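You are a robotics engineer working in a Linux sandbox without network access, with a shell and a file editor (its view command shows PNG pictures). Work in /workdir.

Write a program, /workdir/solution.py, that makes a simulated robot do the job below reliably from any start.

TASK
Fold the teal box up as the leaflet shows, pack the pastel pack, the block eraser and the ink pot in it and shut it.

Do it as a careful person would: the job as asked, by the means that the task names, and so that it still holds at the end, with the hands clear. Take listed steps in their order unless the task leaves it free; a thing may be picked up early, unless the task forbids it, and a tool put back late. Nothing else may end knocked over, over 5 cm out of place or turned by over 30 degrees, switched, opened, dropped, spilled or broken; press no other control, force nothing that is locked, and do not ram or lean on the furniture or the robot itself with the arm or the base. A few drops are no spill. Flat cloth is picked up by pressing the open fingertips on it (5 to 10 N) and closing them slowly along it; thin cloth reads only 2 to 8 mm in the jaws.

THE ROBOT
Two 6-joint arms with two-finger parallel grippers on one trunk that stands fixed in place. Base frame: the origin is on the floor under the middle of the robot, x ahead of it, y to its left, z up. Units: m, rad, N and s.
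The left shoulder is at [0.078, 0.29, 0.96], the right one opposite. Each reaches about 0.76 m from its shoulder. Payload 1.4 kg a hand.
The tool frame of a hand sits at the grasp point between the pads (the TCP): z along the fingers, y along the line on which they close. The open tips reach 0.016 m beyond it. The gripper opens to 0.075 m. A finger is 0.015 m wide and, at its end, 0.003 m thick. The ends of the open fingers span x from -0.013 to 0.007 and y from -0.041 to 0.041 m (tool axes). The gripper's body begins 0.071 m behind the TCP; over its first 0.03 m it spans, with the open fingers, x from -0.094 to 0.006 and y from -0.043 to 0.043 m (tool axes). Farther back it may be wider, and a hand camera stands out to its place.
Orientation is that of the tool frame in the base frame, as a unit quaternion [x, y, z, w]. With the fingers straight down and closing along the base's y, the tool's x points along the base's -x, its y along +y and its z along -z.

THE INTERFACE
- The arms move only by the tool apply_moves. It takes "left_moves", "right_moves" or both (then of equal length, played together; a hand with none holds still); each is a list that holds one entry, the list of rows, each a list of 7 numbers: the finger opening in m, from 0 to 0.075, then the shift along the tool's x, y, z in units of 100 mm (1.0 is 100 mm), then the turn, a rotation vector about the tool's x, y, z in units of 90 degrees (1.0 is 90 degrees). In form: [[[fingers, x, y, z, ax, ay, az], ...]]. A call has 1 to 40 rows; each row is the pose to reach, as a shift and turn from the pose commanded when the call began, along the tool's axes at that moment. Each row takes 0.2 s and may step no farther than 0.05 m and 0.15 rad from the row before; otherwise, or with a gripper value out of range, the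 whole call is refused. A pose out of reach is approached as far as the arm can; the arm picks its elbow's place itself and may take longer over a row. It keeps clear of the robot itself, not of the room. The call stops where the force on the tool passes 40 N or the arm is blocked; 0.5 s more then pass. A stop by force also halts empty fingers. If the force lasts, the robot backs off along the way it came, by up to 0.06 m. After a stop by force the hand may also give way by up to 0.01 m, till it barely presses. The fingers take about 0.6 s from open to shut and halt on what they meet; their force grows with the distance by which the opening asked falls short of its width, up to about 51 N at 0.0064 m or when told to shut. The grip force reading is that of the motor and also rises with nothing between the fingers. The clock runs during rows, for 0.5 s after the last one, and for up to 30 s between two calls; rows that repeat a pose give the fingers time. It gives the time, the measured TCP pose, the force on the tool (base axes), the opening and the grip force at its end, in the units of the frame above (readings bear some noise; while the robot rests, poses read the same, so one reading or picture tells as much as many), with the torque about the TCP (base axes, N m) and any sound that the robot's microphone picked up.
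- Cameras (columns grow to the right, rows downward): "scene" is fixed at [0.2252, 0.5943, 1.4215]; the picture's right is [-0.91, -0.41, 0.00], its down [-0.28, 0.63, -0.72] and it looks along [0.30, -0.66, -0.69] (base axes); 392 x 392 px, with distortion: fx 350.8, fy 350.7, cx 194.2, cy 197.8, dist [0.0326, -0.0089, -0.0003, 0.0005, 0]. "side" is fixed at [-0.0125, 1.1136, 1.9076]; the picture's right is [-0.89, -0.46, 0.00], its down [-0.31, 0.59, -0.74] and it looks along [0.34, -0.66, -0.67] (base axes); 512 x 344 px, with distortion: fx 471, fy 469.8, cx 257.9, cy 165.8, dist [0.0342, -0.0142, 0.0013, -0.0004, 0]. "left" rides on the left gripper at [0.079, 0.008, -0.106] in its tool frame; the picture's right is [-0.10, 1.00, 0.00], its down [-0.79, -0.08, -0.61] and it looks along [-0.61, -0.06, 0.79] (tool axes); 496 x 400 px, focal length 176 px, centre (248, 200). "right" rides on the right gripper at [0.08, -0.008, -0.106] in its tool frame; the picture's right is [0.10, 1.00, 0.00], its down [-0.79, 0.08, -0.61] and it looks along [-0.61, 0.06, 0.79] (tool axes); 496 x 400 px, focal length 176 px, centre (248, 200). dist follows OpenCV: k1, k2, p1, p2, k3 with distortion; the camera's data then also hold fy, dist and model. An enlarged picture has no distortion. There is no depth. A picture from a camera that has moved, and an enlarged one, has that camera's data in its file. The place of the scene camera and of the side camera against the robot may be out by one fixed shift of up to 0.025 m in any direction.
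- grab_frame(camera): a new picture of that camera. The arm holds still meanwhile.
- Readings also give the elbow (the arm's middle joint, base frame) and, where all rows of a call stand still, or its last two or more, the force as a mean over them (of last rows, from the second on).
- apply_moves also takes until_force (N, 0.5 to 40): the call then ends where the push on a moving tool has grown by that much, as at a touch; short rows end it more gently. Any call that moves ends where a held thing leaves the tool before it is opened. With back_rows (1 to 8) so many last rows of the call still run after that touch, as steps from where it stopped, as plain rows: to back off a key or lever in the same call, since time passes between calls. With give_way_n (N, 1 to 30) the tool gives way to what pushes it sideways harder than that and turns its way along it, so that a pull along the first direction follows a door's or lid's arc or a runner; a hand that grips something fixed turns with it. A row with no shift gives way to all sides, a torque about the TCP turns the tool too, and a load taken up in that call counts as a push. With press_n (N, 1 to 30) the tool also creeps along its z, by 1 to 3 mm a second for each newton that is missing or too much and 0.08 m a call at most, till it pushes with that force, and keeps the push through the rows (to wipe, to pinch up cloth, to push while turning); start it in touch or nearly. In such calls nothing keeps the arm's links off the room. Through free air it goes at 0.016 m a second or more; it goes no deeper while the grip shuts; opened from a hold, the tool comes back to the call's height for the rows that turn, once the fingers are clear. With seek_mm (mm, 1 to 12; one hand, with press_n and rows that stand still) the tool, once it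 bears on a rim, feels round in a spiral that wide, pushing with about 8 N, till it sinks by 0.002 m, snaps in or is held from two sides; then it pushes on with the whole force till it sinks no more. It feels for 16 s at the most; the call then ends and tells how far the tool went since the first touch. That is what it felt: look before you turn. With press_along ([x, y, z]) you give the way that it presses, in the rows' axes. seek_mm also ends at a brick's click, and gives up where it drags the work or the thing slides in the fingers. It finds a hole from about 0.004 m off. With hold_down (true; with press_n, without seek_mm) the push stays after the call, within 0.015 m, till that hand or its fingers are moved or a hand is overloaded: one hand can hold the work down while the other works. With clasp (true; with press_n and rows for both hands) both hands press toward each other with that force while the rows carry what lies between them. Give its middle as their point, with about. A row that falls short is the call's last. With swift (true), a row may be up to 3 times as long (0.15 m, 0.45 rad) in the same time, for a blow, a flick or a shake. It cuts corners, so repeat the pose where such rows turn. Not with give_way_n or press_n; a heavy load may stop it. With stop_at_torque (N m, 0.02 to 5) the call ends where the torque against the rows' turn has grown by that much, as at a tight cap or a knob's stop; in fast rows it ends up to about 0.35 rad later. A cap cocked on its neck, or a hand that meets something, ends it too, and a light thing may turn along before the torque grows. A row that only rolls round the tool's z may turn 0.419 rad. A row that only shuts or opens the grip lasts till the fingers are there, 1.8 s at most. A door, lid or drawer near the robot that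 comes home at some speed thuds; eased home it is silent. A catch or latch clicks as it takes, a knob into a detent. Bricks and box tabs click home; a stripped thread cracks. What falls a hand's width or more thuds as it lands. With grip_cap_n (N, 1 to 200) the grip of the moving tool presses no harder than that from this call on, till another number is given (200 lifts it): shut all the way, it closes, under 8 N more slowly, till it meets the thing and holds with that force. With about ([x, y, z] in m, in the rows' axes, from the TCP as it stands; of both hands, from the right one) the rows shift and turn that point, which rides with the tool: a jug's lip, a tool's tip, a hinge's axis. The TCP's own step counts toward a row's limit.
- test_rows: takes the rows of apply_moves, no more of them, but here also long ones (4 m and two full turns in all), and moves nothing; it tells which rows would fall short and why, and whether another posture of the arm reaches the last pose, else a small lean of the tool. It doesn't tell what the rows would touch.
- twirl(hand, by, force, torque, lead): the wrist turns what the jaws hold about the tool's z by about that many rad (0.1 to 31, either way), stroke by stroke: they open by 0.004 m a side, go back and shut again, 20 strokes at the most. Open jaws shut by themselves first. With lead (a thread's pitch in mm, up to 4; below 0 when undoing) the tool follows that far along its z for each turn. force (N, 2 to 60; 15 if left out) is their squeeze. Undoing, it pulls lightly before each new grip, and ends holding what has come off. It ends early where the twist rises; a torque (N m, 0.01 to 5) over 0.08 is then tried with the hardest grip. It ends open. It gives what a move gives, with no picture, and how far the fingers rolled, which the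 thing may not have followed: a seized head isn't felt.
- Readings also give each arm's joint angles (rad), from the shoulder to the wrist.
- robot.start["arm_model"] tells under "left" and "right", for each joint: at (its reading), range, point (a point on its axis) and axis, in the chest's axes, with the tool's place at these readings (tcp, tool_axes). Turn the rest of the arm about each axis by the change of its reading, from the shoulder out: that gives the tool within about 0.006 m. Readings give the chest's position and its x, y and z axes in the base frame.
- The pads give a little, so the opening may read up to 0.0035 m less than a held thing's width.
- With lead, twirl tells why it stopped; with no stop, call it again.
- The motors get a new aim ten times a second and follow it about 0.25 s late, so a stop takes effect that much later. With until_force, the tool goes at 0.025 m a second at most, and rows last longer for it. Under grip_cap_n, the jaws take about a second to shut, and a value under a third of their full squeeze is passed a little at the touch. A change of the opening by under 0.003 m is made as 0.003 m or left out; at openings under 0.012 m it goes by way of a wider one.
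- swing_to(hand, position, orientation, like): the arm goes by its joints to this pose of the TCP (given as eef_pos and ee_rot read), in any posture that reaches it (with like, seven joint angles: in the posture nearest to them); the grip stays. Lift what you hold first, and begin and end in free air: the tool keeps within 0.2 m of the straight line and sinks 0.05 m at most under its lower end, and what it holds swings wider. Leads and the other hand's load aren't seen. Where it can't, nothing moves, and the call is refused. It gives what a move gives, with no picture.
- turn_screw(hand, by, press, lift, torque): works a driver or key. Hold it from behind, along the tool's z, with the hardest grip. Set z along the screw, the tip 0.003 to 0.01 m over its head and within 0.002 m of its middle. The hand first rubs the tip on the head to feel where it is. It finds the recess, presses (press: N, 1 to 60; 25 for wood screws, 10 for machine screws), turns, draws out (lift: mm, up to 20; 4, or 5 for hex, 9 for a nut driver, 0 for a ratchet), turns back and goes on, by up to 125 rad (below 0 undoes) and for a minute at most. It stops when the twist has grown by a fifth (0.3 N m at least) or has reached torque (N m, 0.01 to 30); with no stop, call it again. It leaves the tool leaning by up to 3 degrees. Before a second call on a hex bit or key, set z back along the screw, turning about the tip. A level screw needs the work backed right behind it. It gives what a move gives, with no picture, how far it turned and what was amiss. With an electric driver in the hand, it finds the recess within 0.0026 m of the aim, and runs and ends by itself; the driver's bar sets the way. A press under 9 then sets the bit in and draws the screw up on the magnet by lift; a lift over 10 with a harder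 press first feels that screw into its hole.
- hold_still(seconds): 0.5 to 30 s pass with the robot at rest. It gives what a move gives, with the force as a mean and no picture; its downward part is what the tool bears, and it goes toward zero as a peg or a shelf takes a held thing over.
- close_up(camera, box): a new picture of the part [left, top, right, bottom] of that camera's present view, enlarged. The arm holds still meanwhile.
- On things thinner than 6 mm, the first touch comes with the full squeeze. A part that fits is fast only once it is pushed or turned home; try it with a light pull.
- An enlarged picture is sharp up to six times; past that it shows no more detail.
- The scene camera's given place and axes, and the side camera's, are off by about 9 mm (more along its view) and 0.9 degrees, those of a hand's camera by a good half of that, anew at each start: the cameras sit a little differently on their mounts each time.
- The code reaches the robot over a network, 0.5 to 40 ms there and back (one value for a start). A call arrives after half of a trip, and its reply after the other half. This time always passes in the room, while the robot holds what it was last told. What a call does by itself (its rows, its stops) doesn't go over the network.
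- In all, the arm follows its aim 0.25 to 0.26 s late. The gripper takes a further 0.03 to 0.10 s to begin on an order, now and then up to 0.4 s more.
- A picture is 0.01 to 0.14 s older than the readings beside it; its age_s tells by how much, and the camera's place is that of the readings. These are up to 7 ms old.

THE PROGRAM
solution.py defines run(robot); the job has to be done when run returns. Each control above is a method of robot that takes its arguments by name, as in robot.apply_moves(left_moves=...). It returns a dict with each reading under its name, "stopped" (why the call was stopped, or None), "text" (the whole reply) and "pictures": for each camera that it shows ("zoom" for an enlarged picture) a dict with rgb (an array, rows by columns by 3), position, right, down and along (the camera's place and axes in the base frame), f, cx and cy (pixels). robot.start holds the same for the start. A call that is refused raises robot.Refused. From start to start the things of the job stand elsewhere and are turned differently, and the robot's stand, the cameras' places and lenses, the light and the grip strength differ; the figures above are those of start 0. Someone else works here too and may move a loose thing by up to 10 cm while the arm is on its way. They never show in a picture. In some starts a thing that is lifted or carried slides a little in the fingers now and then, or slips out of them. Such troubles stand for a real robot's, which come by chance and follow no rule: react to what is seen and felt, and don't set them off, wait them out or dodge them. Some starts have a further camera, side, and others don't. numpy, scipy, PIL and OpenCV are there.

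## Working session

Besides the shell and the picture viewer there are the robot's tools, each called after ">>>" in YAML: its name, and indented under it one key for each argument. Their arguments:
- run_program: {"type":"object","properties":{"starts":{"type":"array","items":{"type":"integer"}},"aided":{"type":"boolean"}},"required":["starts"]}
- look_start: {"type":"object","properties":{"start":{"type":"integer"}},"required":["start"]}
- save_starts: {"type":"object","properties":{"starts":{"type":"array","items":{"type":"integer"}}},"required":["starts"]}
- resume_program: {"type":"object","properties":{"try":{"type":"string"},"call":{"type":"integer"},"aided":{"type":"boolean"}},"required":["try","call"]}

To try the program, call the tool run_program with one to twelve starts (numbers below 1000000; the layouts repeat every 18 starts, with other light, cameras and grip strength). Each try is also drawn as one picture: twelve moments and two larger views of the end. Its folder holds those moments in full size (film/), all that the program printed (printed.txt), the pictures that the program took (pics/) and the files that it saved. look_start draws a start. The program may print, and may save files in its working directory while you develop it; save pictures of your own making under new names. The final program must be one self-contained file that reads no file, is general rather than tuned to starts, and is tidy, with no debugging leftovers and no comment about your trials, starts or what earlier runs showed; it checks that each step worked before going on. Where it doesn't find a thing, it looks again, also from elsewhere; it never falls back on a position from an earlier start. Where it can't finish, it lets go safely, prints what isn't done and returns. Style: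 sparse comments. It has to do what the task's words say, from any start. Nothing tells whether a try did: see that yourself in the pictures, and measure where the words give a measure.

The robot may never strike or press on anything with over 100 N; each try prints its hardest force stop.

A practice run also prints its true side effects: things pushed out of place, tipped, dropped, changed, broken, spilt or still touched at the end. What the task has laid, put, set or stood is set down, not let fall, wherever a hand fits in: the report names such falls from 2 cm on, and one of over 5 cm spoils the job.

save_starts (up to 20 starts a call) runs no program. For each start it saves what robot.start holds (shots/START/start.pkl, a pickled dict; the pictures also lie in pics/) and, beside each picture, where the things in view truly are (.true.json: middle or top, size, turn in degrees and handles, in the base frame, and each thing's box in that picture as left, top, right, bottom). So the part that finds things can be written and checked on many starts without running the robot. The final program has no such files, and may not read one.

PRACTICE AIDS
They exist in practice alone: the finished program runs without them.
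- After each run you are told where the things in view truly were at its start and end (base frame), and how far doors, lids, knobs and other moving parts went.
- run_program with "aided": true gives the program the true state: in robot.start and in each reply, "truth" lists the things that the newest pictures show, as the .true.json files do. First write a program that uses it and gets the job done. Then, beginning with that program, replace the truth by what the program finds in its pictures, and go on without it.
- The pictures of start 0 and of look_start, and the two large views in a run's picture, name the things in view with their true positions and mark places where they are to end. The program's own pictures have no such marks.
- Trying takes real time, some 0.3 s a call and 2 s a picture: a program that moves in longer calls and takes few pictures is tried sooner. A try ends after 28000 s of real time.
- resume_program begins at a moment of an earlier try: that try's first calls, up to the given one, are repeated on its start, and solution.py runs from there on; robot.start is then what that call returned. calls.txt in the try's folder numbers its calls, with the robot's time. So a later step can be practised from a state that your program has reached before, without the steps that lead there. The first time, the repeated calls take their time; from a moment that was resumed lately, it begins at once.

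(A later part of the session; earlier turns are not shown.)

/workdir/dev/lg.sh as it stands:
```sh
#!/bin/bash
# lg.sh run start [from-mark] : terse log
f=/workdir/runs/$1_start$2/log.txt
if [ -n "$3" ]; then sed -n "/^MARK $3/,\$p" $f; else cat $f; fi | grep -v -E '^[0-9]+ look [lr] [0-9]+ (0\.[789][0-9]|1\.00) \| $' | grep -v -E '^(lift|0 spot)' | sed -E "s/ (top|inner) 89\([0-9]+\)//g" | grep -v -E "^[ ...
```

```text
Setback while trying to fold up the right side: a move was cut short.
The box is folded, packed and shut.

start 39: the program ran to its end; ended at 1076 s after 476 calls; force stops 0; side effects: none; picture: runs/066_start39/film.png
truly, at the start (base frame, m): teal box middle [0.388, 0.128, 0.741], turned -123.0 degrees; pastel pack middle [0.601, -0.08, 0.75], turned 126.0 degrees; teal box inside top [0.39, 0.127, 0.743], turned -123.0 degrees; block eraser middle [0.405, -0.102, 0.748], turned 88.0 degrees; ink pot middle [0.501, -0.127, 0.755], turned 72.0 degrees; teal box front wall middle [0.317, 0.175, 0.741], turned to 0.0 degrees (shut 90.0, open 0.0); teal box wall top middle [0.296, 0.189, 0.741], turned to 0.0 degrees (shut 90.0, open 0.0); teal box inner wall middle [0.275, 0.202, 0.741], turned to 0.0 degrees (shut 90.0, open 0.0); teal box right front ear middle [0.248, 0.073, 0.741], turned to 0.0 degrees (shut 90.0, open 0.0); teal box right side middle [0.321, 0.025, 0.741], turned to 0.0 degrees (shut 90.0, open 0.0); teal box right back ear middle [0.392, -0.021, 0.741], turned to 0.0 degrees (shut 90.0, open 0.0); teal box right lid wing middle [0.468, -0.059, 0.741], turned to 0.0 degrees (shut 90.0, open 0.0); teal box back wall middle [0.46, 0.081, 0.742], turned to 0.0 degrees (shut 90.0, open 0.0); teal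 box left front ear middle [0.382, 0.279, 0.741], turned to -0.0 degrees (shut 90.0, open 0.0); teal box left side middle [0.456, 0.231, 0.741], turned to -0.0 degrees (shut 90.0, open 0.0); teal box left back ear middle [0.527, 0.184, 0.742], turned to 0.0 degrees (shut 90.0, open 0.0)
truly, at the end (base frame, m): teal box middle [0.322, 0.099, 0.741], turned -97.0 degrees; pastel pack middle [0.31, 0.055, 0.751], turned 173.0 degrees; teal box inside top [0.324, 0.099, 0.743], turned -97.0 degrees; folded red t-shirt middle [0.445, 0.42, 0.771], turned -89.0 degrees; teal box left lid wing middle [0.337, 0.195, 0.778], turned to 91.0 degrees (shut 90.0, open 0.0); folded red t-shirt middle [0.455, 0.424, 0.75], turned -91.0 degrees; teal box left side middle [0.334, 0.2, 0.763], turned to 89.6 degrees (shut 90.0, open 0.0); teal box left front ear middle [0.27, 0.18, 0.763], turned to 89.5 degrees (shut 90.0, open 0.0); teal box left back ear middle [0.392, 0.169, 0.763], turned to 89.3 degrees (shut 90.0, open 0.0); teal box wall top middle [0.262, 0.106, 0.785], turned to 86.2 degrees (shut 90.0, open 0.0); teal box lid flap middle [0.271, 0.105, 0.785], turned to 91.1 degrees (shut 90.0, open 0.0); teal box lid middle [0.331, 0.098, 0.793], turned to 84.9 degrees (shut 90.0, open 0.0); teal box inner wall middle [0.265, 0.106, 0.764], turned to 92.8 degrees (shut 90.0, open 0.0); teal box front wall middle [0.258, 0.107, 0.763], turned to 89.3 degrees (shut 90.0, open 0.0); teal box back wall middle [0.387, 0.092, 0.763], turned to 86.3 degrees (shut 90.0, open 0.0); painting t-shirt middle [0.517, 0.674, 0.766], its own corners (two of the hem, then the upper outer ends) [[0.535, 0.666, 0.741], [0.501, 0.725, 0.741], [0.479, 0.761, 0.745], [0.583, 0.601, 0.741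]], the middle of its top edge [0.517, 0.789, 0.741], 24% lying open
truly, parts that move: teal box front wall turns from 90 (shut) to 0 (open) degrees: 0 at the start, 0 to 91.4 on the way, 89.3 at the end; teal box wall top turns from 90 (shut) to 0 (open) degrees: 0 at the start, 0 to 95.7 on the way, 86.2 at the end; teal box inner wall turns from 90 (shut) to 0 (open) degrees: 0 at the start, 0 to 110.9 on the way, 92.8 at the end; teal box right front ear turns from 90 (shut) to 0 (open) degrees: 0 at the start, -2.5 to 146.1 on the way, 89.5 at the end; teal box right side turns from 90 (shut) to 0 (open) degrees: 0 at the start, 0 to 135.6 on the way, 88.9 at the end; teal box right back ear turns from 90 (shut) to 0 (open) degrees: 0 at the start, -2.5 to 146 on the way, 89.2 at the end; teal box right lid wing turns from 90 (shut) to 0 (open) degrees: 0 at the start, 0 to 172 on the way, 108 at the end; teal box back wall turns from 90 (shut) to 0 (open) degrees: 0 at the start, -0.5 to 90.6 on the way, 86.3 at the end
The box is folded, packed and shut.

start 40: the program ran to its end; ended at 1396 s after 522 calls; force stops 0; side effects: none; picture: runs/066_start40/film.png
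truly, at the start (base frame, m): teal box middle [0.5, 0.12, 0.741], turned -74.0 degrees; pastel pack middle [0.429, -0.11, 0.748], turned -114.0 degrees; teal box inside top [0.501, 0.12, 0.743], turned -74.0 degrees; block eraser middle [0.705, -0.044, 0.748], turned -92.0 degrees; ink pot middle [0.622, -0.057, 0.755], turned -64.0 degrees; teal box inner wall middle [0.37, 0.083, 0.741], turned to 0.0 degrees (shut 90.0, open 0.0); teal box wall top middle [0.393, 0.09, 0.741], turned to -0.0 degrees (shut 90.0, open 0.0); teal box front wall middle [0.417, 0.096, 0.741], turned to -0.0 degrees (shut 90.0, open 0.0); teal box left front ear middle [0.382, 0.214, 0.741], turned to -0.0 degrees (shut 90.0, open 0.0); teal box right front ear middle [0.448, -0.023, 0.741], turned to -0.0 degrees (shut 90.0, open 0.0); teal box left side middle [0.466, 0.238, 0.741], turned to 0.0 degrees (shut 90.0, open 0.0); teal box right side middle [0.533, 0.001, 0.741], turned to 0.0 degrees (shut 90.0, open 0.0); teal box back wall middle [0.582, 0.143, 0.741], turned to -0.0 degrees (shut 90.0, open 0.0); teal box left back ear middle [0.548, 0.261, 0.741], turned to 0.0 degrees (shut 90.0, open 0.0); teal box right back ear middle [0.615, 0.024, 0.741], turned to 0.0 degrees (shut 90.0, open 0.0); teal box lid middle [0.66, 0.165, 0.741], turned to -0.0 degrees (shut 90.0, open 0.0)
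truly, at the end (base frame, m): teal box middle [0.376, 0.176, 0.741], turned -91.0 degrees; pastel pack middle [0.376, 0.129, 0.751], turned -1.0 degrees; teal box inside top [0.377, 0.176, 0.743], turned -91.0 degrees; block eraser middle [0.79, 0.007, 0.748], turned -92.0 degrees; ink pot middle [0.361, 0.237, 0.758], turned 14.0 degrees; teal box left front ear middle [0.316, 0.251, 0.763], turned to 89.5 degrees (shut 90.0, open 0.0); teal box left side middle [0.378, 0.277, 0.763], turned to 89.3 degrees (shut 90.0, open 0.0); teal box wall top middle [0.315, 0.177, 0.785], turned to 89.1 degrees (shut 90.0, open 0.0); teal box left back ear middle [0.439, 0.252, 0.763], turned to 88.0 degrees (shut 90.0, open 0.0); teal box front wall middle [0.311, 0.177, 0.763], turned to 89.3 degrees (shut 90.0, open 0.0); teal box inner wall middle [0.319, 0.177, 0.764], turned to 89.9 degrees (shut 90.0, open 0.0); teal box left lid wing middle [0.521, 0.269, 0.812], turned to 90.7 degrees (shut 90.0, open 0.0); folded red t-shirt middle [0.545, 0.42, 0.771], turned -89.0 degrees; folded red t-shirt middle [0.555, 0.424, 0.75], turned -91.0 degrees; teal box back wall middle [0.458, 0.174, 0.753], turned to 33.3 degrees (shut 90.0, open 0.0); teal box right front ear middle [0.313, 0.102, 0.763], turned to 89.5 degrees (shut 90.0, open 0.0)
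truly, parts that move: teal box inner wall turns from 90 (shut) to 0 (open) degrees: 0 at the start, 0 to 111.5 on the way, 89.9 at the end; teal box wall top turns from 90 (shut) to 0 (open) degrees: -0 at the start, -0 to 98 on the way, 89.1 at the end; teal box front wall turns from 90 (shut) to 0 (open) degrees: -0 at the start, -0.1 to 91.5 on the way, 89.3 at the end; teal box left front ear turns from 90 (shut) to 0 (open) degrees: -0 at the start, -2.5 to 145.2 on the way, 89.5 at the end; teal box right front ear turns from 90 (shut) to 0 (open) degrees: -0 at the start, -3.9 to 144.9 on the way, 89.5 at the end; teal box left side turns from 90 (shut) to 0 (open) degrees: 0 at the start, 0 to 135.6 on the way, 89.3 at the end; teal box right side turns from 90 (shut) to 0 (open) degrees: 0 at the start, 0 to 136.3 on the way, 89.5 at the end; teal box back wall turns from 90 (shut) to 0 (open) degrees: -0 at the start, -0.6 to 77 on the way, 33.3 at the end
Setback while trying to pack the things: no hand reaches.
Setback while trying to pack the things: no hand reaches.
Setback while trying to pack the things: no hand reaches.
Setback while trying to pack the things: no hand reaches.
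Setback while trying to pack the things: no hand reaches.
Setback while trying to pack the things: no hand reaches.
Setback while trying to pack the things: no hand reaches.
Setback while trying to pack the things: no hand reaches.
Setback while trying to pack the things: no hand reaches.
Setback while trying to pack the things: no hand reaches.
Stopped: could not pack the things. Not done: pack the things, shut the lid.

start 41: the program ran to its end; ended at 1148 s after 542 calls; force stops 0; side effects: none; picture: runs/066_start41/film.png
truly, at the start (base frame, m): teal box middle [0.379, 0.107, 0.741], turned -84.0 degrees; pastel pack middle [0.395, -0.077, 0.748], turned 130.0 degrees; teal box inside top [0.381, 0.108, 0.743], turned -84.0 degrees; block eraser middle [0.549, -0.085, 0.748], turned 147.0 degrees; ink pot middle [0.652, -0.001, 0.755], turned 108.0 degrees; teal box left front ear middle [0.278, 0.22, 0.741], turned to -0.0 degrees (shut 90.0, open 0.0); teal box front wall middle [0.294, 0.098, 0.741], turned to -0.0 degrees (shut 90.0, open 0.0); teal box wall top middle [0.269, 0.095, 0.741], turned to -0.0 degrees (shut 90.0, open 0.0); teal box inner wall middle [0.245, 0.093, 0.741], turned to -0.0 degrees (shut 90.0, open 0.0); teal box right front ear middle [0.305, -0.024, 0.741], turned to -0.0 degrees (shut 90.0, open 0.0); teal box left side middle [0.365, 0.23, 0.741], turned to 0.0 degrees (shut 90.0, open 0.0); teal box right side middle [0.392, -0.015, 0.741], turned to 0.0 degrees (shut 90.0, open 0.0); teal box left back ear middle [0.45, 0.239, 0.741], turned to 0.0 degrees (shut 90.0, open 0.0); teal box back wall middle [0.464, 0.117, 0.741], turned to -0.0 degrees (shut 90.0, open 0.0); teal box right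 back ear middle [0.477, -0.006, 0.741], turned to 0.0 degrees (shut 90.0, open 0.0); teal box left lid wing middle [0.535, 0.238, 0.741], turned to 0.0 degrees (shut 90.0, open 0.0)
truly, at the end (base frame, m): teal box middle [0.353, 0.103, 0.741], turned -90.0 degrees; pastel pack middle [0.354, 0.053, 0.751], turned 180.0 degrees; teal box inside top [0.354, 0.103, 0.743], turned -90.0 degrees; block eraser middle [0.376, 0.127, 0.751], turned 164.0 degrees; ink pot middle [0.327, 0.135, 0.758], turned 90.0 degrees; teal box left lid wing middle [0.356, 0.2, 0.771], turned to 89.9 degrees (shut 90.0, open 0.0); teal box left side middle [0.352, 0.205, 0.763], turned to 89.0 degrees (shut 90.0, open 0.0); teal box left front ear middle [0.291, 0.178, 0.763], turned to 89.5 degrees (shut 90.0, open 0.0); folded red t-shirt middle [0.495, 0.47, 0.771], turned -89.0 degrees; folded red t-shirt middle [0.505, 0.474, 0.75], turned -91.0 degrees; teal box left back ear middle [0.413, 0.181, 0.763], turned to 89.3 degrees (shut 90.0, open 0.0); teal box wall top middle [0.292, 0.103, 0.785], turned to 87.1 degrees (shut 90.0, open 0.0); teal box lid flap middle [0.3, 0.103, 0.772], turned to 88.0 degrees (shut 90.0, open 0.0); teal box lid middle [0.36, 0.103, 0.787], turned to 91.0 degrees (shut 90.0, open 0.0); teal box front wall middle [0.288, 0.103, 0.763], turned to 89.3 degrees (shut 90.0, open 0.0); teal box inner wall middle [0.296, 0.103, 0.764], turned to 91.9 degrees (shut 90.0, open 0.0)
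truly, parts that move: teal box left front ear turns from 90 (shut) to 0 (open) degrees: -0 at the start, -1.6 to 146.4 on the way, 89.5 at the end; teal box front wall turns from 90 (shut) to 0 (open) degrees: -0 at the start, -0 to 91.5 on the way, 89.3 at the end; teal box wall top turns from 90 (shut) to 0 (open) degrees: -0 at the start, -0 to 97.3 on the way, 87.1 at the end; teal box inner wall turns from 90 (shut) to 0 (open) degrees: -0 at the start, -0 to 110.4 on the way, 91.9 at the end; teal box right front ear turns from 90 (shut) to 0 (open) degrees: -0 at the start, -2.8 to 145.7 on the way, 89.5 at the end; teal box left side turns from 90 (shut) to 0 (open) degrees: 0 at the start, 0 to 135.1 on the way, 89 at the end; teal box right side turns from 90 (shut) to 0 (open) degrees: 0 at the start, 0 to 135.7 on the way, 89.3 at the end; teal box left back ear turns from 90 (shut) to 0 (open) degrees: 0 at the start, -1.5 to 148 on the way, 89.3 at the end
The box is folded, packed and shut.

start 42: the program ran to its end; ended at 1091 s after 516 calls; force stops 0; side effects: none; picture: runs/066_start42/film.png
truly, at the start (base frame, m): teal box middle [0.417, 0.035, 0.741], turned -59.0 degrees; pastel pack middle [0.273, -0.193, 0.748], turned 177.0 degrees; teal box inside top [0.419, 0.035, 0.743], turned -59.0 degrees; block eraser middle [0.384, -0.196, 0.748], turned 89.0 degrees; ink pot middle [0.57, -0.221, 0.755], turned 40.0 degrees; teal box left front ear middle [0.279, 0.095, 0.741], turned to -0.0 degrees (shut 90.0, open 0.0); teal box left side middle [0.354, 0.14, 0.741], turned to 0.0 degrees (shut 90.0, open 0.0); teal box front wall middle [0.343, -0.009, 0.741], turned to -0.0 degrees (shut 90.0, open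 0.0); teal box wall top middle [0.322, -0.022, 0.741], turned to -0.0 degrees (shut 90.0, open 0.0); teal box inner wall middle [0.301, -0.035, 0.741], turned to 0.0 degrees (shut 90.0, open 0.0); teal box left back ear middle [0.427, 0.184, 0.741], turned to 0.0 degrees (shut 90.0, open 0.0); teal box back wall middle [0.491, 0.079, 0.741], turned to -0.0 degrees (shut 90.0, open 0.0); folded red t-shirt middle [0.395, 0.32, 0.771], turned -89.0 degrees; teal box left lid wing middle [0.504, 0.218, 0.741], turned to 0.0 degrees (shut 90.0, open 0.0); teal box right front ear middle [0.405, -0.116, 0.741], turned to -0.0 degrees (shut 90.0, open 0.0); teal box right side middle [0.48, -0.071, 0.741], turned to 0.0 degrees (shut 90.0, open 0.0)
truly, at the end (base frame, m): teal box middle [0.363, 0.108, 0.741], turned -90.0 degrees; pastel pack middle [0.363, 0.059, 0.751], turned -179.0 degrees; teal box inside top [0.365, 0.108, 0.743], turned -90.0 degrees; block eraser middle [0.39, 0.144, 0.751], turned 136.0 degrees; ink pot middle [0.336, 0.129, 0.758], turned 2.0 degrees; folded red t-shirt middle [0.394, 0.329, 0.771], turned -89.0 degrees; folded red t-shirt middle [0.404, 0.325, 0.75], turned -91.0 degrees; teal box left lid wing middle [0.367, 0.205, 0.77], turned to 90.5 degrees (shut 90.0, open 0.0); teal box left side middle [0.363, 0.209, 0.763], turned to 91.6 degrees (shut 90.0, open 0.0); teal box left front ear middle [0.302, 0.181, 0.762], turned to 89.6 degrees (shut 90.0, open 0.0); painting t-shirt middle [0.467, 0.574, 0.766], its own corners (two of the hem, then the upper outer ends) [[0.485, 0.566, 0.741], [0.451, 0.625, 0.741], [0.429, 0.661, 0.745], [0.533, 0.501, 0.741]], the middle of its top edge [0.467, 0.689, 0.741], 24% lying open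; teal box left back ear middle [0.424, 0.185, 0.762], turned to 89.4 degrees (shut 90.0, open 0.0); teal box wall top middle [0.302, 0.107, 0.785], turned to 86.3 degrees (shut 90.0, open 0.0); teal box lid middle [0.37, 0.108, 0.786], turned to 91.9 degrees (shut 90.0, open 0.0); teal box lid flap middle [0.31, 0.107, 0.77], turned to 87.4 degrees (shut 90.0, open 0.0); teal box inner wall middle [0.306, 0.107, 0.764], turned to 92.7 degrees (shut 90.0, open 0.0)
truly, parts that move: teal box left front ear turns from 90 (shut) to 0 (open) degrees: -0 at the start, -1.6 to 145.4 on the way, 89.6 at the end; teal box left side turns from 90 (shut) to 0 (open) degrees: 0 at the start, 0 to 135.1 on the way, 91.6 at the end; teal box front wall turns from 90 (shut) to 0 (open) degrees: -0 at the start, -0 to 91.5 on the way, 89.3 at the end; teal box wall top turns from 90 (shut) to 0 (open) degrees: -0 at the start, -0 to 95.9 on the way, 86.3 at the end; teal box inner wall turns from 90 (shut) to 0 (open) degrees: 0 at the start, 0 to 110.5 on the way, 92.7 at the end; teal box left back ear turns from 90 (shut) to 0 (open) degrees: 0 at the start, -1.6 to 148.7 on the way, 89.4 at the end; teal box back wall turns from 90 (shut) to 0 (open) degrees: -0 at the start, -0.5 to 90.6 on the way, 86.9 at the end; teal box left lid wing turns from 90 (shut) to 0 (open) degrees: 0 at the start, 0 to 159 on the way, 90.5 at the end
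Setback while trying to pack the things: the right hand does not reach.
The box is folded, packed and shut.

start 44: the program ran to its end; ended at 1053 s after 516 calls; force stops 0; side effects: none; picture: runs/066_start44/film.png
truly, at the start (base frame, m): teal box middle [0.493, 0.111, 0.742], turned 109.0 degrees; pastel pack middle [0.267, -0.105, 0.748], turned -75.0 degrees; teal box inside top [0.491, 0.11, 0.743], turned 109.0 degrees; block eraser middle [0.416, -0.108, 0.748], turned -75.0 degrees; ink pot middle [0.491, -0.092, 0.755], turned -27.0 degrees; teal box right back ear middle [0.372, 0.199, 0.742], turned to 0.0 degrees (shut 90.0, open 0.0); teal box right lid wing middle [0.296, 0.161, 0.742], turned to 0.0 degrees (shut 90.0, open 0.0); teal box left lid wing middle [0.37, -0.052, 0.742], turned to 0.0 degrees (shut 90.0, open 0.0); teal box back wall middle [0.412, 0.082, 0.742], turned to -0.0 degrees (shut 90.0, open 0.0); teal box right side middle [0.452, 0.227, 0.742], turned to -0.0 degrees (shut 90.0, open 0.0); teal box lid middle [0.336, 0.056, 0.742], turned to 0.1 degrees (shut 90.0, open 0.0); teal box lid flap middle [0.264, 0.031, 0.742], turned to -0.0 degrees (shut 90.0, open 0.0); teal box left back ear middle [0.453, -0.033, 0.742], turned to 0.0 degrees (shut 90.0, open 0.0); teal box right front ear middle [0.535, 0.256, 0.742], turned to -0.0 degrees (shut 90.0, open 0.0); folded red t-shirt middle [0.395, 0.42, 0.771], turned -89.0 degrees; teal box front wall middle [0.574, 0.139, 0.742], turned to -0.1 degrees (shut 90.0, open 0.0)
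truly, at the end (base frame, m): teal box middle [0.357, 0.102, 0.741], turned -89.0 degrees; pastel pack middle [0.353, 0.053, 0.751], turned 1.0 degrees; teal box inside top [0.359, 0.102, 0.743], turned -89.0 degrees; block eraser middle [0.387, 0.123, 0.751], turned -14.0 degrees; folded red t-shirt middle [0.395, 0.42, 0.771], turned -89.0 degrees; folded red t-shirt middle [0.405, 0.425, 0.75], turned -91.0 degrees; teal box left lid wing middle [0.359, 0.198, 0.77], turned to 91.3 degrees (shut 90.0, open 0.0); teal box left side middle [0.355, 0.203, 0.763], turned to 89.7 degrees (shut 90.0, open 0.0); teal box left front ear middle [0.295, 0.175, 0.763], turned to 89.5 degrees (shut 90.0, open 0.0); teal box left back ear middle [0.417, 0.18, 0.763], turned to 89.3 degrees (shut 90.0, open 0.0); teal box wall top middle [0.296, 0.101, 0.785], turned to 86.5 degrees (shut 90.0, open 0.0); teal box lid flap middle [0.304, 0.101, 0.77], turned to 87.6 degrees (shut 90.0, open 0.0); teal box lid middle [0.364, 0.102, 0.786], turned to 91.6 degrees (shut 90.0, open 0.0); teal box inner wall middle [0.3, 0.101, 0.764], turned to 92.5 degrees (shut 90.0, open 0.0); teal box front wall middle [0.293, 0.1, 0.763], turned to 89.3 degrees (shut 90.0, open 0.0); painting t-shirt middle [0.467, 0.674, 0.766], its own corners (two of the hem, then the upper outer ends) [[0.485, 0.666, 0.741], [0.451, 0.725, 0.741], [0.429, 0.761, 0.745], [0.533, 0.601, 0.741]], the middle of its top edge [0.466, 0.789, 0.741], 24% lying open
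truly, parts that move: teal box right back ear turns from 90 (shut) to 0 (open) degrees: 0 at the start, -2.9 to 145.9 on the way, 89.3 at the end; teal box right lid wing turns from 90 (shut) to 0 (open) degrees: 0 at the start, 0 to 162.6 on the way, 97.2 at the end; teal box left lid wing turns from 90 (shut) to 0 (open) degrees: 0 at the start, 0 to 154.4 on the way, 91.3 at the end; teal box back wall turns from 90 (shut) to 0 (open) degrees: -0 at the start, -0.8 to 90.6 on the way, 87 at the end; teal box right side turns from 90 (shut) to 0 (open) degrees: -0 at the start, -0 to 135.8 on the way, 89.5 at the end; teal box lid turns from 90 (shut) to 0 (open) degrees: 0.1 at the start, -0.7 to 91.6 on the way, 91.6 at the end; teal box lid flap turns from 90 (shut) to 0 (open) degrees: -0 at the start, -0 to 119 on the way, 87.6 at the end; teal box left back ear turns from 90 (shut) to 0 (open) degrees: 0 at the start, -1.5 to 145.9 on the way, 89.3 at the end
The box is folded, packed and shut.

start 45: the program ran to its end; ended at 820 s after 300 calls; force stops 0; side effects: none; picture: runs/066_start45/film.png
truly, at the start (base frame, m): teal box middle [0.346, -0.006, 0.741], turned -104.0 degrees; pastel pack middle [0.305, -0.228, 0.748], turned -155.0 degrees; teal box inside top [0.348, -0.007, 0.743], turned -104.0 degrees; block eraser middle [0.383, -0.197, 0.748], turned -40.0 degrees; ink pot middle [0.463, -0.232, 0.755], turned -175.0 degrees; teal box front wall middle [0.263, 0.014, 0.741], turned to -0.0 degrees (shut 90.0, open 0.0); teal box wall top middle [0.239, 0.02, 0.741], turned to -0.0 degrees (shut 90.0, open 0.0); teal box right side middle [0.317, -0.126, 0.741], turned to 0.0 degrees (shut 90.0, open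 0.0); teal box inner wall middle [0.215, 0.026, 0.741], turned to -0.0 degrees (shut 90.0, open 0.0); teal box right back ear middle [0.399, -0.146, 0.741], turned to 0.0 degrees (shut 90.0, open 0.0); teal box left front ear middle [0.29, 0.134, 0.741], turned to -0.0 degrees (shut 90.0, open 0.0); teal box right front ear middle [0.231, -0.105, 0.741], turned to -0.0 degrees (shut 90.0, open 0.0); teal box left side middle [0.376, 0.113, 0.741], turned to 0.0 degrees (shut 90.0, open 0.0); teal box right lid wing middle [0.483, -0.156, 0.741], turned to 0.0 degrees (shut 90.0, open 0.0); teal box back wall middle [0.429, -0.027, 0.741], turned to -0.0 degrees (shut 90.0, open 0.0); teal box left back ear middle [0.458, 0.093, 0.741], turned to 0.0 degrees (shut 90.0, open 0.0)
truly, at the end (base frame, m): teal box middle [0.407, 0.102, 0.763], turned -88.0 degrees; pastel pack middle [0.305, -0.228, 0.748], turned -155.0 degrees; teal box inside top [0.408, 0.102, 0.765], turned -88.0 degrees; block eraser middle [0.383, -0.197, 0.748], turned -40.0 degrees; ink pot middle [0.463, -0.232, 0.755], turned -175.0 degrees; folded red t-shirt middle [0.424, 0.301, 0.771], turned -103.0 degrees; teal box left side middle [0.403, 0.202, 0.805], turned to 76.6 degrees (shut 90.0, open 0.0); teal box left front ear middle [0.341, 0.174, 0.804], turned to 85.5 degrees (shut 90.0, open 0.0); folded red t-shirt middle [0.456, 0.333, 0.75], turned -92.0 degrees; teal box left back ear middle [0.465, 0.18, 0.807], turned to 87.0 degrees (shut 90.0, open 0.0); painting t-shirt middle [0.517, 0.574, 0.766], its own corners (two of the hem, then the upper outer ends) [[0.535, 0.566, 0.741], [0.501, 0.625, 0.741], [0.479, 0.661, 0.745], [0.583, 0.501, 0.741]], the middle of its top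 edge [0.517, 0.689, 0.741], 24% lying open; teal box inner wall middle [0.278, 0.092, 0.791], turned to 1.3 degrees (shut 90.0, open 0.0); teal box wall top middle [0.3, 0.095, 0.78], turned to 1.3 degrees (shut 90.0, open 0.0); teal box front wall middle [0.323, 0.098, 0.77], turned to 25.9 degrees (shut 90.0, open 0.0); teal box left lid wing middle [0.572, 0.218, 0.789], turned to -0.0 degrees (shut 90.0, open 0.0); teal box back wall middle [0.492, 0.105, 0.765], turned to -0.7 degrees (shut 90.0, open 0.0)
truly, parts that move: teal box front wall turns from 90 (shut) to 0 (open) degrees: -0 at the start, -0 to 52 on the way, 25.9 at the end; teal box wall top turns from 90 (shut) to 0 (open) degrees: -0 at the start, -0 to 1.4 on the way, 1.3 at the end; teal box right side turns from 90 (shut) to 0 (open) degrees: 0 at the start, 0 to 134 on the way, 79.5 at the end; teal box inner wall turns from 90 (shut) to 0 (open) degrees: -0 at the start, -0 to 1.4 on the way, 1.3 at the end; teal box right back ear turns from 90 (shut) to 0 (open) degrees: 0 at the start, 0 to 146.5 on the way, 85.3 at the end; teal box left front ear turns from 90 (shut) to 0 (open) degrees: -0 at the start, -0.1 to 145.8 on the way, 85.5 at the end; teal box right front ear turns from 90 (shut) to 0 (open) degrees: -0 at the start, -0 to 144.8 on the way, 85.7 at the end; teal box left side turns from 90 (shut) to 0 (open) degrees: 0 at the start, 0 to 133.3 on the way, 76.6 at the end
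Setback while trying to fold up the right side: a move was cut short.
Setback while trying to roll in the front wall: the box is not seen where it should be.
Setback while trying to roll in the front wall: the box was not found.
Setback while trying to roll in the front wall: the box was not found.
Setback while trying to roll in the front wall: the box was not found.
Setback while trying to roll in the front wall: the box was not found.
Setback while trying to roll in the front wall: the box was not found.
Setback while trying to roll in the front wall: the box was not found.
Setback while trying to roll in the front wall: the box was not found.
Setback while trying to roll in the front wall: the box was not found.
Setback while trying to roll in the front wall: the box was not found.
Setback while trying to roll in the front wall: the box was not found.
Stopped: could not roll in the front wall. Not done: roll in the front wall, fold in the left wing, fold in the right wing, raise the back wall, fold in the flap, pack the things, shut the lid.

start 48: the program ran to its end; ended at 1128 s after 558 calls; force stops 0; side effects: none; picture: runs/066_start48/film.png
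truly, at the start (base frame, m): teal box middle [0.433, 0.058, 0.742], turned 87.0 degrees; pastel pack middle [0.268, -0.112, 0.748], turned 77.0 degrees; teal box inside top [0.432, 0.058, 0.743], turned 87.0 degrees; block eraser middle [0.353, -0.169, 0.748], turned 7.0 degrees; ink pot middle [0.378, -0.236, 0.755], turned 95.0 degrees; teal box lid middle [0.267, 0.068, 0.742], turned to 0.1 degrees (shut 90.0, open 0.0); teal box back wall middle [0.348, 0.063, 0.742], turned to -0.0 degrees (shut 90.0, open 0.0); teal box lid flap middle [0.191, 0.073, 0.742], turned to -0.0 degrees (shut 90.0, open 0.0); teal box left lid wing middle [0.258, -0.045, 0.742], turned to 0.0 degrees (shut 90.0, open 0.0); teal box left back ear middle [0.341, -0.06, 0.742], turned to 0.0 degrees (shut 90.0, open 0.0); teal box right lid wing middle [0.272, 0.181, 0.742], turned to 0.0 degrees (shut 90.0, open 0.0); teal box right back ear middle [0.356, 0.186, 0.742], turned to 0.0 degrees (shut 90.0, open 0.0); teal box left side middle [0.426, -0.065, 0.742], turned to -0.0 degrees (shut 90.0, open 0.0); teal box right side middle [0.441, 0.181, 0.742], turned to -0.0 degrees (shut 90.0, open 0.0); teal box left front ear middle [0.514, -0.07, 0.742], turned to -0.0 degrees (shut 90.0, open 0.0); teal box front wall middle [0.519, 0.053, 0.742], turned to -0.1 degrees (shut 90.0, open 0.0)
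truly, at the end (base frame, m): teal box middle [0.366, 0.106, 0.741], turned -87.0 degrees; pastel pack middle [0.364, 0.06, 0.751], turned -178.0 degrees; teal box inside top [0.368, 0.106, 0.743], turned -87.0 degrees; block eraser middle [0.385, 0.136, 0.751], turned -12.0 degrees; ink pot middle [0.336, 0.134, 0.758], turned 93.0 degrees; folded red t-shirt middle [0.337, 0.319, 0.771], turned -87.0 degrees; folded red t-shirt middle [0.354, 0.353, 0.75], turned -91.0 degrees; painting t-shirt middle [0.417, 0.574, 0.766], its own corners (two of the hem, then the upper outer ends) [[0.435, 0.566, 0.741], [0.401, 0.625, 0.741], [0.379, 0.661, 0.745], [0.483, 0.501, 0.741]], the middle of its top edge [0.417, 0.689, 0.741], 24% lying open; teal box left lid wing middle [0.366, 0.202, 0.77], turned to 91.1 degrees (shut 90.0, open 0.0); teal box left side middle [0.362, 0.207, 0.763], turned to 90.0 degrees (shut 90.0, open 0.0); teal box left front ear middle [0.302, 0.177, 0.763], turned to 89.5 degrees (shut 90.0, open 0.0); teal box left back ear middle [0.424, 0.185, 0.763], turned to 89.3 degrees (shut 90.0, open 0.0); teal box wall top middle [0.305, 0.103, 0.785], turned to 82.1 degrees (shut 90.0, open 0.0); teal box lid middle [0.373, 0.106, 0.786], turned to 91.3 degrees (shut 90.0, open 0.0); teal box lid flap middle [0.313, 0.103, 0.771], turned to 87.8 degrees (shut 90.0, open 0.0); teal box inner wall middle [0.309, 0.103, 0.764], turned to 96.8 degrees (shut 90.0, open 0.0)
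truly, parts that move: teal box lid turns from 90 (shut) to 0 (open) degrees: 0.1 at the start, -0.7 to 91.3 on the way, 91.3 at the end; teal box back wall turns from 90 (shut) to 0 (open) degrees: -0 at the start, -0.4 to 90.6 on the way, 86.9 at the end; teal box lid flap turns from 90 (shut) to 0 (open) degrees: -0 at the start, -0 to 118.4 on the way, 87.8 at the end; teal box left lid wing turns from 90 (shut) to 0 (open) degrees: 0 at the start, 0 to 166.2 on the way, 91.1 at the end; teal box left back ear turns from 90 (shut) to 0 (open) degrees: 0 at the start, -1 to 145.7 on the way, 89.3 at the end; teal box right lid wing turns from 90 (shut) to 0 (open) degrees: 0 at the start, 0 to 155 on the way, 92.4 at the end; teal box right back ear turns from 90 (shut) to 0 (open) degrees: 0 at the start, -3.5 to 146 on the way, 89.3 at the end; teal box left side turns from 90 (shut) to 0 (open) degrees: -0 at the start, -0 to 134.7 on the way, 90 at the end
Setback while trying to roll in the front wall: a move was cut short.
Setback while trying to roll in the front wall: a move was cut short.
The box is folded, packed and shut.

start 49: the program ran to its end; ended at 1089 s after 542 calls; force stops 0; side effects: none; picture: runs/066_start49/film.png
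truly, at the start (base frame, m): teal box middle [0.392, 0.167, 0.742], turned -108.0 degrees; pastel pack middle [0.302, -0.051, 0.748], turned 155.0 degrees; teal box inside top [0.394, 0.166, 0.743], turned -108.0 degrees; block eraser middle [0.578, -0.058, 0.748], turned -28.0 degrees; ink pot middle [0.397, -0.092, 0.755], turned 95.0 degrees; teal box front wall middle [0.311, 0.193, 0.742], turned to -0.1 degrees (shut 90.0, open 0.0); teal box wall top middle [0.287, 0.201, 0.742], turned to 0.0 degrees (shut 90.0, open 0.0); teal box inner wall middle [0.264, 0.209, 0.742], turned to 0.0 degrees (shut 90.0, open 0.0); teal box left front ear middle [0.347, 0.311, 0.742], turned to -0.0 degrees (shut 90.0, open 0.0); teal box left side middle [0.431, 0.284, 0.742], turned to -0.0 degrees (shut 90.0, open 0.0); teal box right front ear middle [0.27, 0.077, 0.742], turned to -0.0 degrees (shut 90.0, open 0.0); teal box back wall middle [0.474, 0.14, 0.742], turned to -0.0 degrees (shut 90.0, open 0.0); folded red t-shirt middle [0.395, 0.42, 0.771], turned -89.0 degrees; teal box right side middle [0.354, 0.05, 0.742], turned to -0.0 degrees (shut 90.0, open 0.0); teal box left back ear middle [0.511, 0.257, 0.742], turned to 0.0 degrees (shut 90.0, open 0.0); folded red t-shirt middle [0.405, 0.424, 0.75], turned -91.0 degrees
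truly, at the end (base frame, m): teal box middle [0.356, 0.119, 0.741], turned -92.0 degrees; pastel pack middle [0.355, 0.069, 0.751], turned 178.0 degrees; teal box inside top [0.357, 0.119, 0.743], turned -92.0 degrees; block eraser middle [0.374, 0.146, 0.751], turned -60.0 degrees; ink pot middle [0.338, 0.187, 0.758], turned -172.0 degrees; folded red t-shirt middle [0.395, 0.42, 0.771], turned -89.0 degrees; folded red t-shirt middle [0.405, 0.424, 0.75], turned -91.0 degrees; teal box left lid wing middle [0.364, 0.216, 0.769], turned to 90.9 degrees (shut 90.0, open 0.0); teal box left side middle [0.36, 0.221, 0.763], turned to 89.7 degrees (shut 90.0, open 0.0); teal box left front ear middle [0.298, 0.196, 0.763], turned to 89.5 degrees (shut 90.0, open 0.0); teal box left back ear middle [0.42, 0.194, 0.763], turned to 89.3 degrees (shut 90.0, open 0.0); teal box wall top middle [0.295, 0.122, 0.785], turned to 86.3 degrees (shut 90.0, open 0.0); teal box lid flap middle [0.303, 0.121, 0.769], turned to 87.1 degrees (shut 90.0, open 0.0); teal box lid middle [0.363, 0.119, 0.785], turned to 92.2 degrees (shut 90.0, open 0.0); teal box front wall middle [0.291, 0.122, 0.763], turned to 89.3 degrees (shut 90.0, open 0.0); teal box inner wall middle [0.299, 0.121, 0.764], turned to 92.7 degrees (shut 90.0, open 0.0)
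truly, parts that move: teal box front wall turns from 90 (shut) to 0 (open) degrees: -0.1 at the start, -0.1 to 91.5 on the way, 89.3 at the end; teal box wall top turns from 90 (shut) to 0 (open) degrees: 0 at the start, 0 to 96 on the way, 86.3 at the end; teal box inner wall turns from 90 (shut) to 0 (open) degrees: 0 at the start, 0 to 110.8 on the way, 92.7 at the end; teal box left front ear turns from 90 (shut) to 0 (open) degrees: -0 at the start, -3.1 to 143.7 on the way, 89.5 at the end; teal box left side turns from 90 (shut) to 0 (open) degrees: -0 at the start, -0 to 135.9 on the way, 89.7 at the end; teal box right front ear turns from 90 (shut) to 0 (open) degrees: -0 at the start, -0.1 to 148.1 on the way, 89.5 at the end; teal box back wall turns from 90 (shut) to 0 (open) degrees: -0 at the start, -0.4 to 90.6 on the way, 87 at the end; teal box right side turns from 90 (shut) to 0 (open) degrees: -0 at the start, -0 to 134 on the way, 89.1 at the end
The box is folded, packed and shut.

start 52: the program ran to its end; ended at 1112 s after 530 calls; force stops 0; side effects: none; picture: runs/066_start52/film.png
truly, at the start (base frame, m): teal box middle [0.284, 0.128, 0.741], turned -83.0 degrees; pastel pack middle [0.255, -0.095, 0.748], turned -92.0 degrees; teal box inside top [0.285, 0.128, 0.743], turned -83.0 degrees; block eraser middle [0.361, -0.113, 0.748], turned 58.0 degrees; ink pot middle [0.473, -0.073, 0.755], turned -172.0 degrees; teal box back wall middle [0.369, 0.138, 0.741], turned to -0.0 degrees (shut 90.0, open 0.0); teal box front wall middle [0.198, 0.118, 0.741], turned to -0.0 degrees (shut 90.0, open 0.0); teal box left side middle [0.27, 0.25, 0.741], turned to 0.0 degrees (shut 90.0, open 0.0);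 teal box right side middle [0.298, 0.005, 0.741], turned to 0.0 degrees (shut 90.0, open 0.0); teal box left back ear middle [0.354, 0.26, 0.741], turned to 0.0 degrees (shut 90.0, open 0.0); teal box right back ear middle [0.382, 0.015, 0.741], turned to 0.0 degrees (shut 90.0, open 0.0); teal box lid middle [0.449, 0.147, 0.741], turned to -0.0 degrees (shut 90.0, open 0.0); teal box wall top middle [0.174, 0.115, 0.741], turned to -0.0 degrees (shut 90.0, open 0.0); teal box right front ear middle [0.21, -0.005, 0.741], turned to -0.0 degrees (shut 90.0, open 0.0); teal box inner wall middle [0.149, 0.112, 0.741], turned to -0.0 degrees (shut 90.0, open 0.0); teal box left front ear middle [0.182, 0.24, 0.741], turned to -0.0 degrees (shut 90.0, open 0.0)
truly, at the end (base frame, m): teal box middle [0.383, 0.126, 0.741], turned -90.0 degrees; pastel pack middle [0.381, 0.081, 0.751], turned 0.0 degrees; teal box inside top [0.384, 0.126, 0.743], turned -90.0 degrees; block eraser middle [0.39, 0.156, 0.751], turned 179.0 degrees; ink pot middle [0.408, -0.1, 0.755], turned -161.0 degrees; folded red t-shirt middle [0.395, 0.42, 0.771], turned -89.0 degrees; folded red t-shirt middle [0.405, 0.424, 0.75], turned -91.0 degrees; teal box left side middle [0.382, 0.228, 0.763], turned to 89.4 degrees (shut 90.0, open 0.0); teal box left front ear middle [0.322, 0.2, 0.763], turned to 89.5 degrees (shut 90.0, open 0.0); teal box left lid wing middle [0.52, 0.223, 0.818], turned to 91.0 degrees (shut 90.0, open 0.0); teal box left back ear middle [0.445, 0.203, 0.763], turned to 86.4 degrees (shut 90.0, open 0.0); teal box wall top middle [0.321, 0.126, 0.785], turned to 86.6 degrees (shut 90.0, open 0.0); teal box front wall middle [0.318, 0.126, 0.763], turned to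 89.3 degrees (shut 90.0, open 0.0); teal box inner wall middle [0.325, 0.126, 0.764], turned to 92.4 degrees (shut 90.0, open 0.0); painting t-shirt middle [0.467, 0.674, 0.766], its own corners (two of the hem, then the upper outer ends) [[0.485, 0.666, 0.741], [0.451, 0.725, 0.741], [0.429, 0.761, 0.745], [0.533, 0.601, 0.741]], the middle of its top edge [0.467, 0.789, 0.741], 24% lying open; teal box back wall middle [0.464, 0.126, 0.755], turned to 38.0 degrees (shut 90.0, open 0.0)
truly, parts that move: teal box back wall turns from 90 (shut) to 0 (open) degrees: -0 at the start, -0.6 to 85.4 on the way, 38 at the end; teal box front wall turns from 90 (shut) to 0 (open) degrees: -0 at the start, -0 to 91.5 on the way, 89.3 at the end; teal box left side turns from 90 (shut) to 0 (open) degrees: 0 at the start, 0 to 134.1 on the way, 89.4 at the end; teal box right side turns from 90 (shut) to 0 (open) degrees: 0 at the start, 0 to 135.7 on the way, 88.9 at the end; teal box left back ear turns from 90 (shut) to 0 (open) degrees: 0 at the start, 0 to 146.7 on the way, 86.4 at the end; teal box right back ear turns from 90 (shut) to 0 (open) degrees: 0 at the start, -2.6 to 146.8 on the way, 86.4 at the end; teal box lid turns from 90 (shut) to 0 (open) degrees: -0 at the start, -0.5 to 5.3 on the way, -0.5 at the end; teal box wall top turns from 90 (shut) to 0 (open) degrees: -0 at the start, -0 to 93.5 on the way, 86.6 at the end
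Setback while trying to pack the things: no hand reaches.
Stopped: could not pack the things. Not done: pack the things, shut the lid.
```

```bash
cd /workdir; W=150 dev/lg.sh 066 52 13 | grep -v "^  drop" | head -60; W=150 dev/lg.sh 066 40 13 | grep -v "^  drop" | head -24
```

```text
MARK 13 418 t871 {'back': 39, 'front': 89, 'LS': 89, 'RS': 89, 'LBE': 86, 'RBE': 86, 'top': 87, 'inner': 92, 'LFE': 90, 'RFE': 90, 'LW': 91, 'RW': 100
plan ink pot 3 32 44/21 44/21 57,-212
421 look r 193 0.75 lid 3(-0) flap 60(63) | 
421 spot r pack 0.00 
421 spot r eraser 0.32 8,60,1 err 1,30,2
421 spot r pot 0.85 104,-168,96 err 1,0,-2
plan ink pot 3 32 14/21 14/21 59,-215
426 took r@111,-166,9 e2,1,1 f0,0,0 g34 | 
427 put r@63,-211,9 e4,3,1 f0,0,1 g34 | 
431 look r 190 0.82 flap 60(63) | 
431 spot r pack 0.91 0,-36,-180 err 1,9,0
431 spot r eraser 0.85 8,40,0 err 1,10,0
431 spot r pot 0.72 53,-211,13 err -1,-1,0
plan ink pot 3 32 12/0 12/0 39,-186
434 look r 200 0.75 flap 60(63) | 
434 spot r pack 0.81 0,-29,178 err 1,16,-2
434 spot r eraser 0.74 8,42,-178 err 1,12,2
434 spot r pot 0.75 54,-211,14 err 0,-1,1
plan ink pot 3 32 12/0 12/0 39,-186
437 took r@54,-209,5 e0,2,-3 f0,0,1 g34 | 
438 put r@40,-184,6 e2,3,-2 f0,0,1 g34 | 
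442 look r 219 0.76 flap 60(63) | 
442 spot r pack 0.90 -1,-41,-179 err 0,4,1
442 spot r eraser 0.86 7,37,-178 err 0,7,2
442 spot r pot 0.66 39,-185,-80 err -1,0,-1
plan ink pot 3 32 16/0 16/0 53,-216
445 look r 208 0.76 flap 59(63) | 
445 spot r pack 0.89 0,-35,-0 err 1,10,-0
445 spot r eraser 0.77 8,42,-178 err 1,12,2
445 spot r pot 0.76 41,-187,-81 err 1,-2,-2
plan ink pot 3 32 16/0 16/0 53,-216
448 took r@41,-183,6 e0,3,-2 f0,-1,1 g34 | 
449 put r@55,-211,7 e1,5,-1 f0,-1,1 g34 | 
453 look r 208 0.77 flap 59(63) | 
453 spot r pack 0.91 -2,-38,-1 err -1,7,-1
453 spot r eraser 0.84 7,38,-179 err 0,8,1
453 spot r pot 0.68 51,-209,-163 err -1,0,2
plan ink pot 3 32 12/0 12/0 39,-186
456 look r 197 0.74 flap 59(63) | 
456 spot r pack 0.82 0,-29,-2 err 1,16,-2
456 spot r eraser 0.73 8,42,-179 err 1,12,1
456 spot r pot 0.77 51,-209,-165 err -1,0,0
plan ink pot 3 32 12/0 12/0 39,-186
459 took r@52,-209,7 e0,0,-1 f0,0,0 g34 | 
460 put r@40,-186,7 e1,1,-1 f0,0,0 g34 | 
464 look r 216 0.75 flap 60(63) | 
464 spot r pack 0.90 -1,-41,-179 err 0,4,1
464 spot r eraser 0.85 8,37,-178 err 1,7,2
464 spot r pot 0.65 38,-186,11 err -1,0,0
plan ink pot 3 32 16/0 16/0 53,-216
467 look r 204 0.74 LW 94(91) flap 59(63) | 
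467 spot r pack 0.88 1,-34,0 err 2,11,0
467 spot r eraser 0.77 8,41,-179 err 1,11,1
467 spot r pot 0.75 40,-188,-78 err 1,-2,1
plan ink pot 3 32 16/0 16/0 54,-216
472 took r@41,-186,4 e1,2,-4 f0,0,1 g34 | 
473 put r@53,-209,5 e-1,7,-3 f1,-1,1 g34 | 
477 look r 208 0.76 LW 94(91) flap 59(63) | 
477 spot r pack 0.91 -2,-37,-2 err -1,8,-2
477 spot r eraser 0.85 8,38,-179 err 1,8,1
MARK 13 447 t884 {'inner': 90, 'top': 89, 'front': 89, 'LFE': 90, 'LS': 90, 'RFE': 90, 'RS': 90, 'back': 33, 'LBE': 88, 'RBE': 88, 'RW': 95, 'LW': 91,
plan block eraser 3 0 -232/42 -232/42 49,-238
451 look r 13 0.65 back 31(33) lid 5(-1) flap 61(67) | 
451 spot r pack 0.00 
451 spot r eraser 0.82 421,-91,91 err 0,-2,1
451 spot r pot 0.00 
451 !! pack the things: no hand reaches  | 
455 look l 169 0.70 RBE 92(88) back 29(33) lid 5(-1) flap 61(67) | 
berth 373,190 0.0 gain 0.060
460 look l 158 0.78 RBE 90(88) lid 2(-1) flap 62(67) | 
463 carried l@3,169,27 e1,-1,-1 f0,1,1 g2 | box 0.376 0.176 -1 t0
465 look l 144 0.77 flap 62(67) | 
465 !! pack the things: no hand reaches  | 
469 look l 168 0.77 RBE 92(88) LBE 92(88) flap 62(67) | 
470 !! pack the things: no hand reaches  | 
472 look l 242 0.64 RBE 102(88) LBE 96(88) LW 103(91) RW 104(95) back 14(33) flap 43(67) | 
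475 look r 158 0.64 LBE 83(88) RW 81(95) lid 2(-1) flap 54(67) | 
478 look l 195 0.78 flap 61(67) | 
479 !! pack the things: no hand reaches  | 
481 look l 160 0.73 RBE 84(88) LW 94(91) flap 61(67) | 
482 !! pack the things: no hand reaches  | 
484 look l 167 0.73 RBE 84(88) LBE 97(88) LW 95(91) back 30(33) lid 3(-1) flap 60(67) | 
485 !! pack the things: no hand reaches  | 
487 look l 232 0.62 RBE 59(88) LBE 104(88) LW 101(91) back 10(33) lid 7(-1) flap 40(67) | 
```

```bash
cd /workdir && W=170 dev/lg.sh 066 45 | sed -n '1,/^MARK 02/p' | head -60;  W=170 dev/lg.sh 066 45 06 | head -24
```

```text
tips 2.7,-0.8 - 2.7,-0.8 2.7,-0.5 2.7,-0.5 | 3.0,-0.8 3.0,-0.5 3.0,-0.8 3.0,-0.8 2.9,-0.8 |
tips 0.1,2.8 0.1,2.5 0.3,2.2 0.2,3.0 -0.2,2.5 | 4.0,3.2 3.9,3.5 19.0,-4.0 4.1,2.5 4.0,3.0 |
27 look l 270 0.89 | box 0.346 -0.006 -14 t0
27 spot l pack 0.91 13,-228,41 err -1,-2,2
27 spot l eraser 0.84 82,-179,155 err 0,-2,1
27 spot l pot 0.79 166,-192,-164 err -2,-1,-3
27 spot r pack 0.91 13,-225,38 err -1,0,-1
27 spot r eraser 0.82 82,-177,152 err 0,-1,-2
27 spot r pot 0.71 163,-191,16 err -5,0,-3
33 hold r@-6,-47,-1 e-6,-2,-4 f1,7,-18 g0 | 
37 edge l@2,136,0 e2,-5,0 f0,-15,0 g41 | 
pry 10/-0/8 13/-1/10 17/-0/14 19/-0/15 23/-0/18 31/0/26 45/1/38
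46 look r 209 0.87 | LS 17
52 hold r@-2,-49,0 e-2,-4,-3 f0,5,-21 g0 | 
59 over l@0,77,27 e0,-3,1 f0,-3,-3 g40 | LS 131
62 look r 211 0.87 | LS 79
MARK 00 62 t89 {'LS': 79}
berth 360,100 0.0 gain 0.190
70 carried l@-16,215,26 e0,-1,-1 f0,0,2 g2 | box 0.380 0.100 0 t0
72 look l 209 0.90 LS 82(78) | 
75 look l 197 0.89 LS 84(78) | 
76 hold l@-3,42,-2 e-3,-3,-5 f0,-7,-17 g0 | 
79 look r 164 0.82 LS 84(78) | 
80 edge r@-1,-138,3 e-1,3,3 f0,15,-1 g41 | 
   >> 89 stopped in row 3 (right hand): the arm was blocked; the commanded pose is now the measured one
89 !! fold up the right side: a move was cut short  | RS 34
97 look l 276 0.89 RS 21(34) | 
102 hold l@-3,42,-1 e-3,-3,-4 f0,-4,-18 g0 | 
111 over r@-1,-79,26 e-1,1,-1 f0,5,-1 g41 | RS 130
114 look l 152 0.94 LS 83(78) RS 84(79) | RS 79
MARK 01 114 t191 {'LS': 78, 'RS': 79}
MARK 02 114 t191 {'LS': 78, 'RS': 79}
MARK 06 182 t373 {'LFE': 86, 'LS': 76, 'RFE': 86, 'RS': 78, 'LBE': 87, 'RBE': 85}
berth 380,100 0.0 gain 0.021
193 carried l@14,105,28 e-1,-1,0 f0,1,-2 g2 | box 0.397 0.096 1 t1
195 look l 210 0.88 | box 0.398 0.096 1 t0
plan rock (-1, 8) 62.0 0.03
203 rocked r@-32,-99,60 e-5,6,1 f2,0,-1 g2 | box 0.385 0.104 5 t52 front 52 top 1 back -2 RS 82 lid -2
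207 look r 78 0.25 LFE 89(86) front 30(26) | box 0.407 0.102 2 t11 front 26 inner 1 back -1 RS 80 lid 2 RW 2
207 !! roll in the front wall: the box is not seen where it should be  | 
211 look l 162 0.39 LS 94(77) RS 57(80) RBE 74(85) RFE 63(86) LBE 66(87) LFE 78(86) front 37(26) | 
214 look r 166 0.39 LS 56(77) RBE 92(85) RFE 74(86) LBE 64(87) LFE 88(86) front 14(26) | 
217 look l 186 0.46 LS 93(77) RS 68(80) RBE 88(85) RFE 82(86) LBE 57(87) | 
218 !! roll in the front wall: the box was not found  | 
220 look l 124 0.31 RS 67(80) RBE 60(85) front 63(26) | 
223 look r 162 0.38 LS 49(77) RBE 66(85) RFE 64(86) LBE 68(87) front 10(26) | 
226 look l 187 0.46 LS 93(77) RS 68(80) RBE 88(85) RFE 82(86) LBE 57(87) front 29(26) | 
227 !! roll in the front wall: the box was not found  | 
229 look l 126 0.32 RS 67(80) RBE 60(85) RFE 90(86) front 64(26) | 
232 look r 163 0.38 LS 55(77) RBE 94(85) RFE 74(86) LBE 64(87) front 12(26) | 
235 look l 184 0.47 LS 90(77) RS 73(80) RBE 88(85) RFE 80(86) LBE 58(87) front 23(26) | 
236 !! roll in the front wall: the box was not found  | 
238 look l 110 0.34 LS 79(77) RS 67(80) RBE 60(85) RFE 90(86) LBE 93(87) front 59(26) | 
241 look r 162 0.38 LS 50(77) RBE 95(85) RFE 75(86) LBE 67(87) LFE 90(86) front 14(26) | 
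244 look l 183 0.47 LS 92(77) RS 69(80) RBE 88(85) RFE 82(86) LBE 58(87) | 
245 !! roll in the front wall: the box was not found  | 
```

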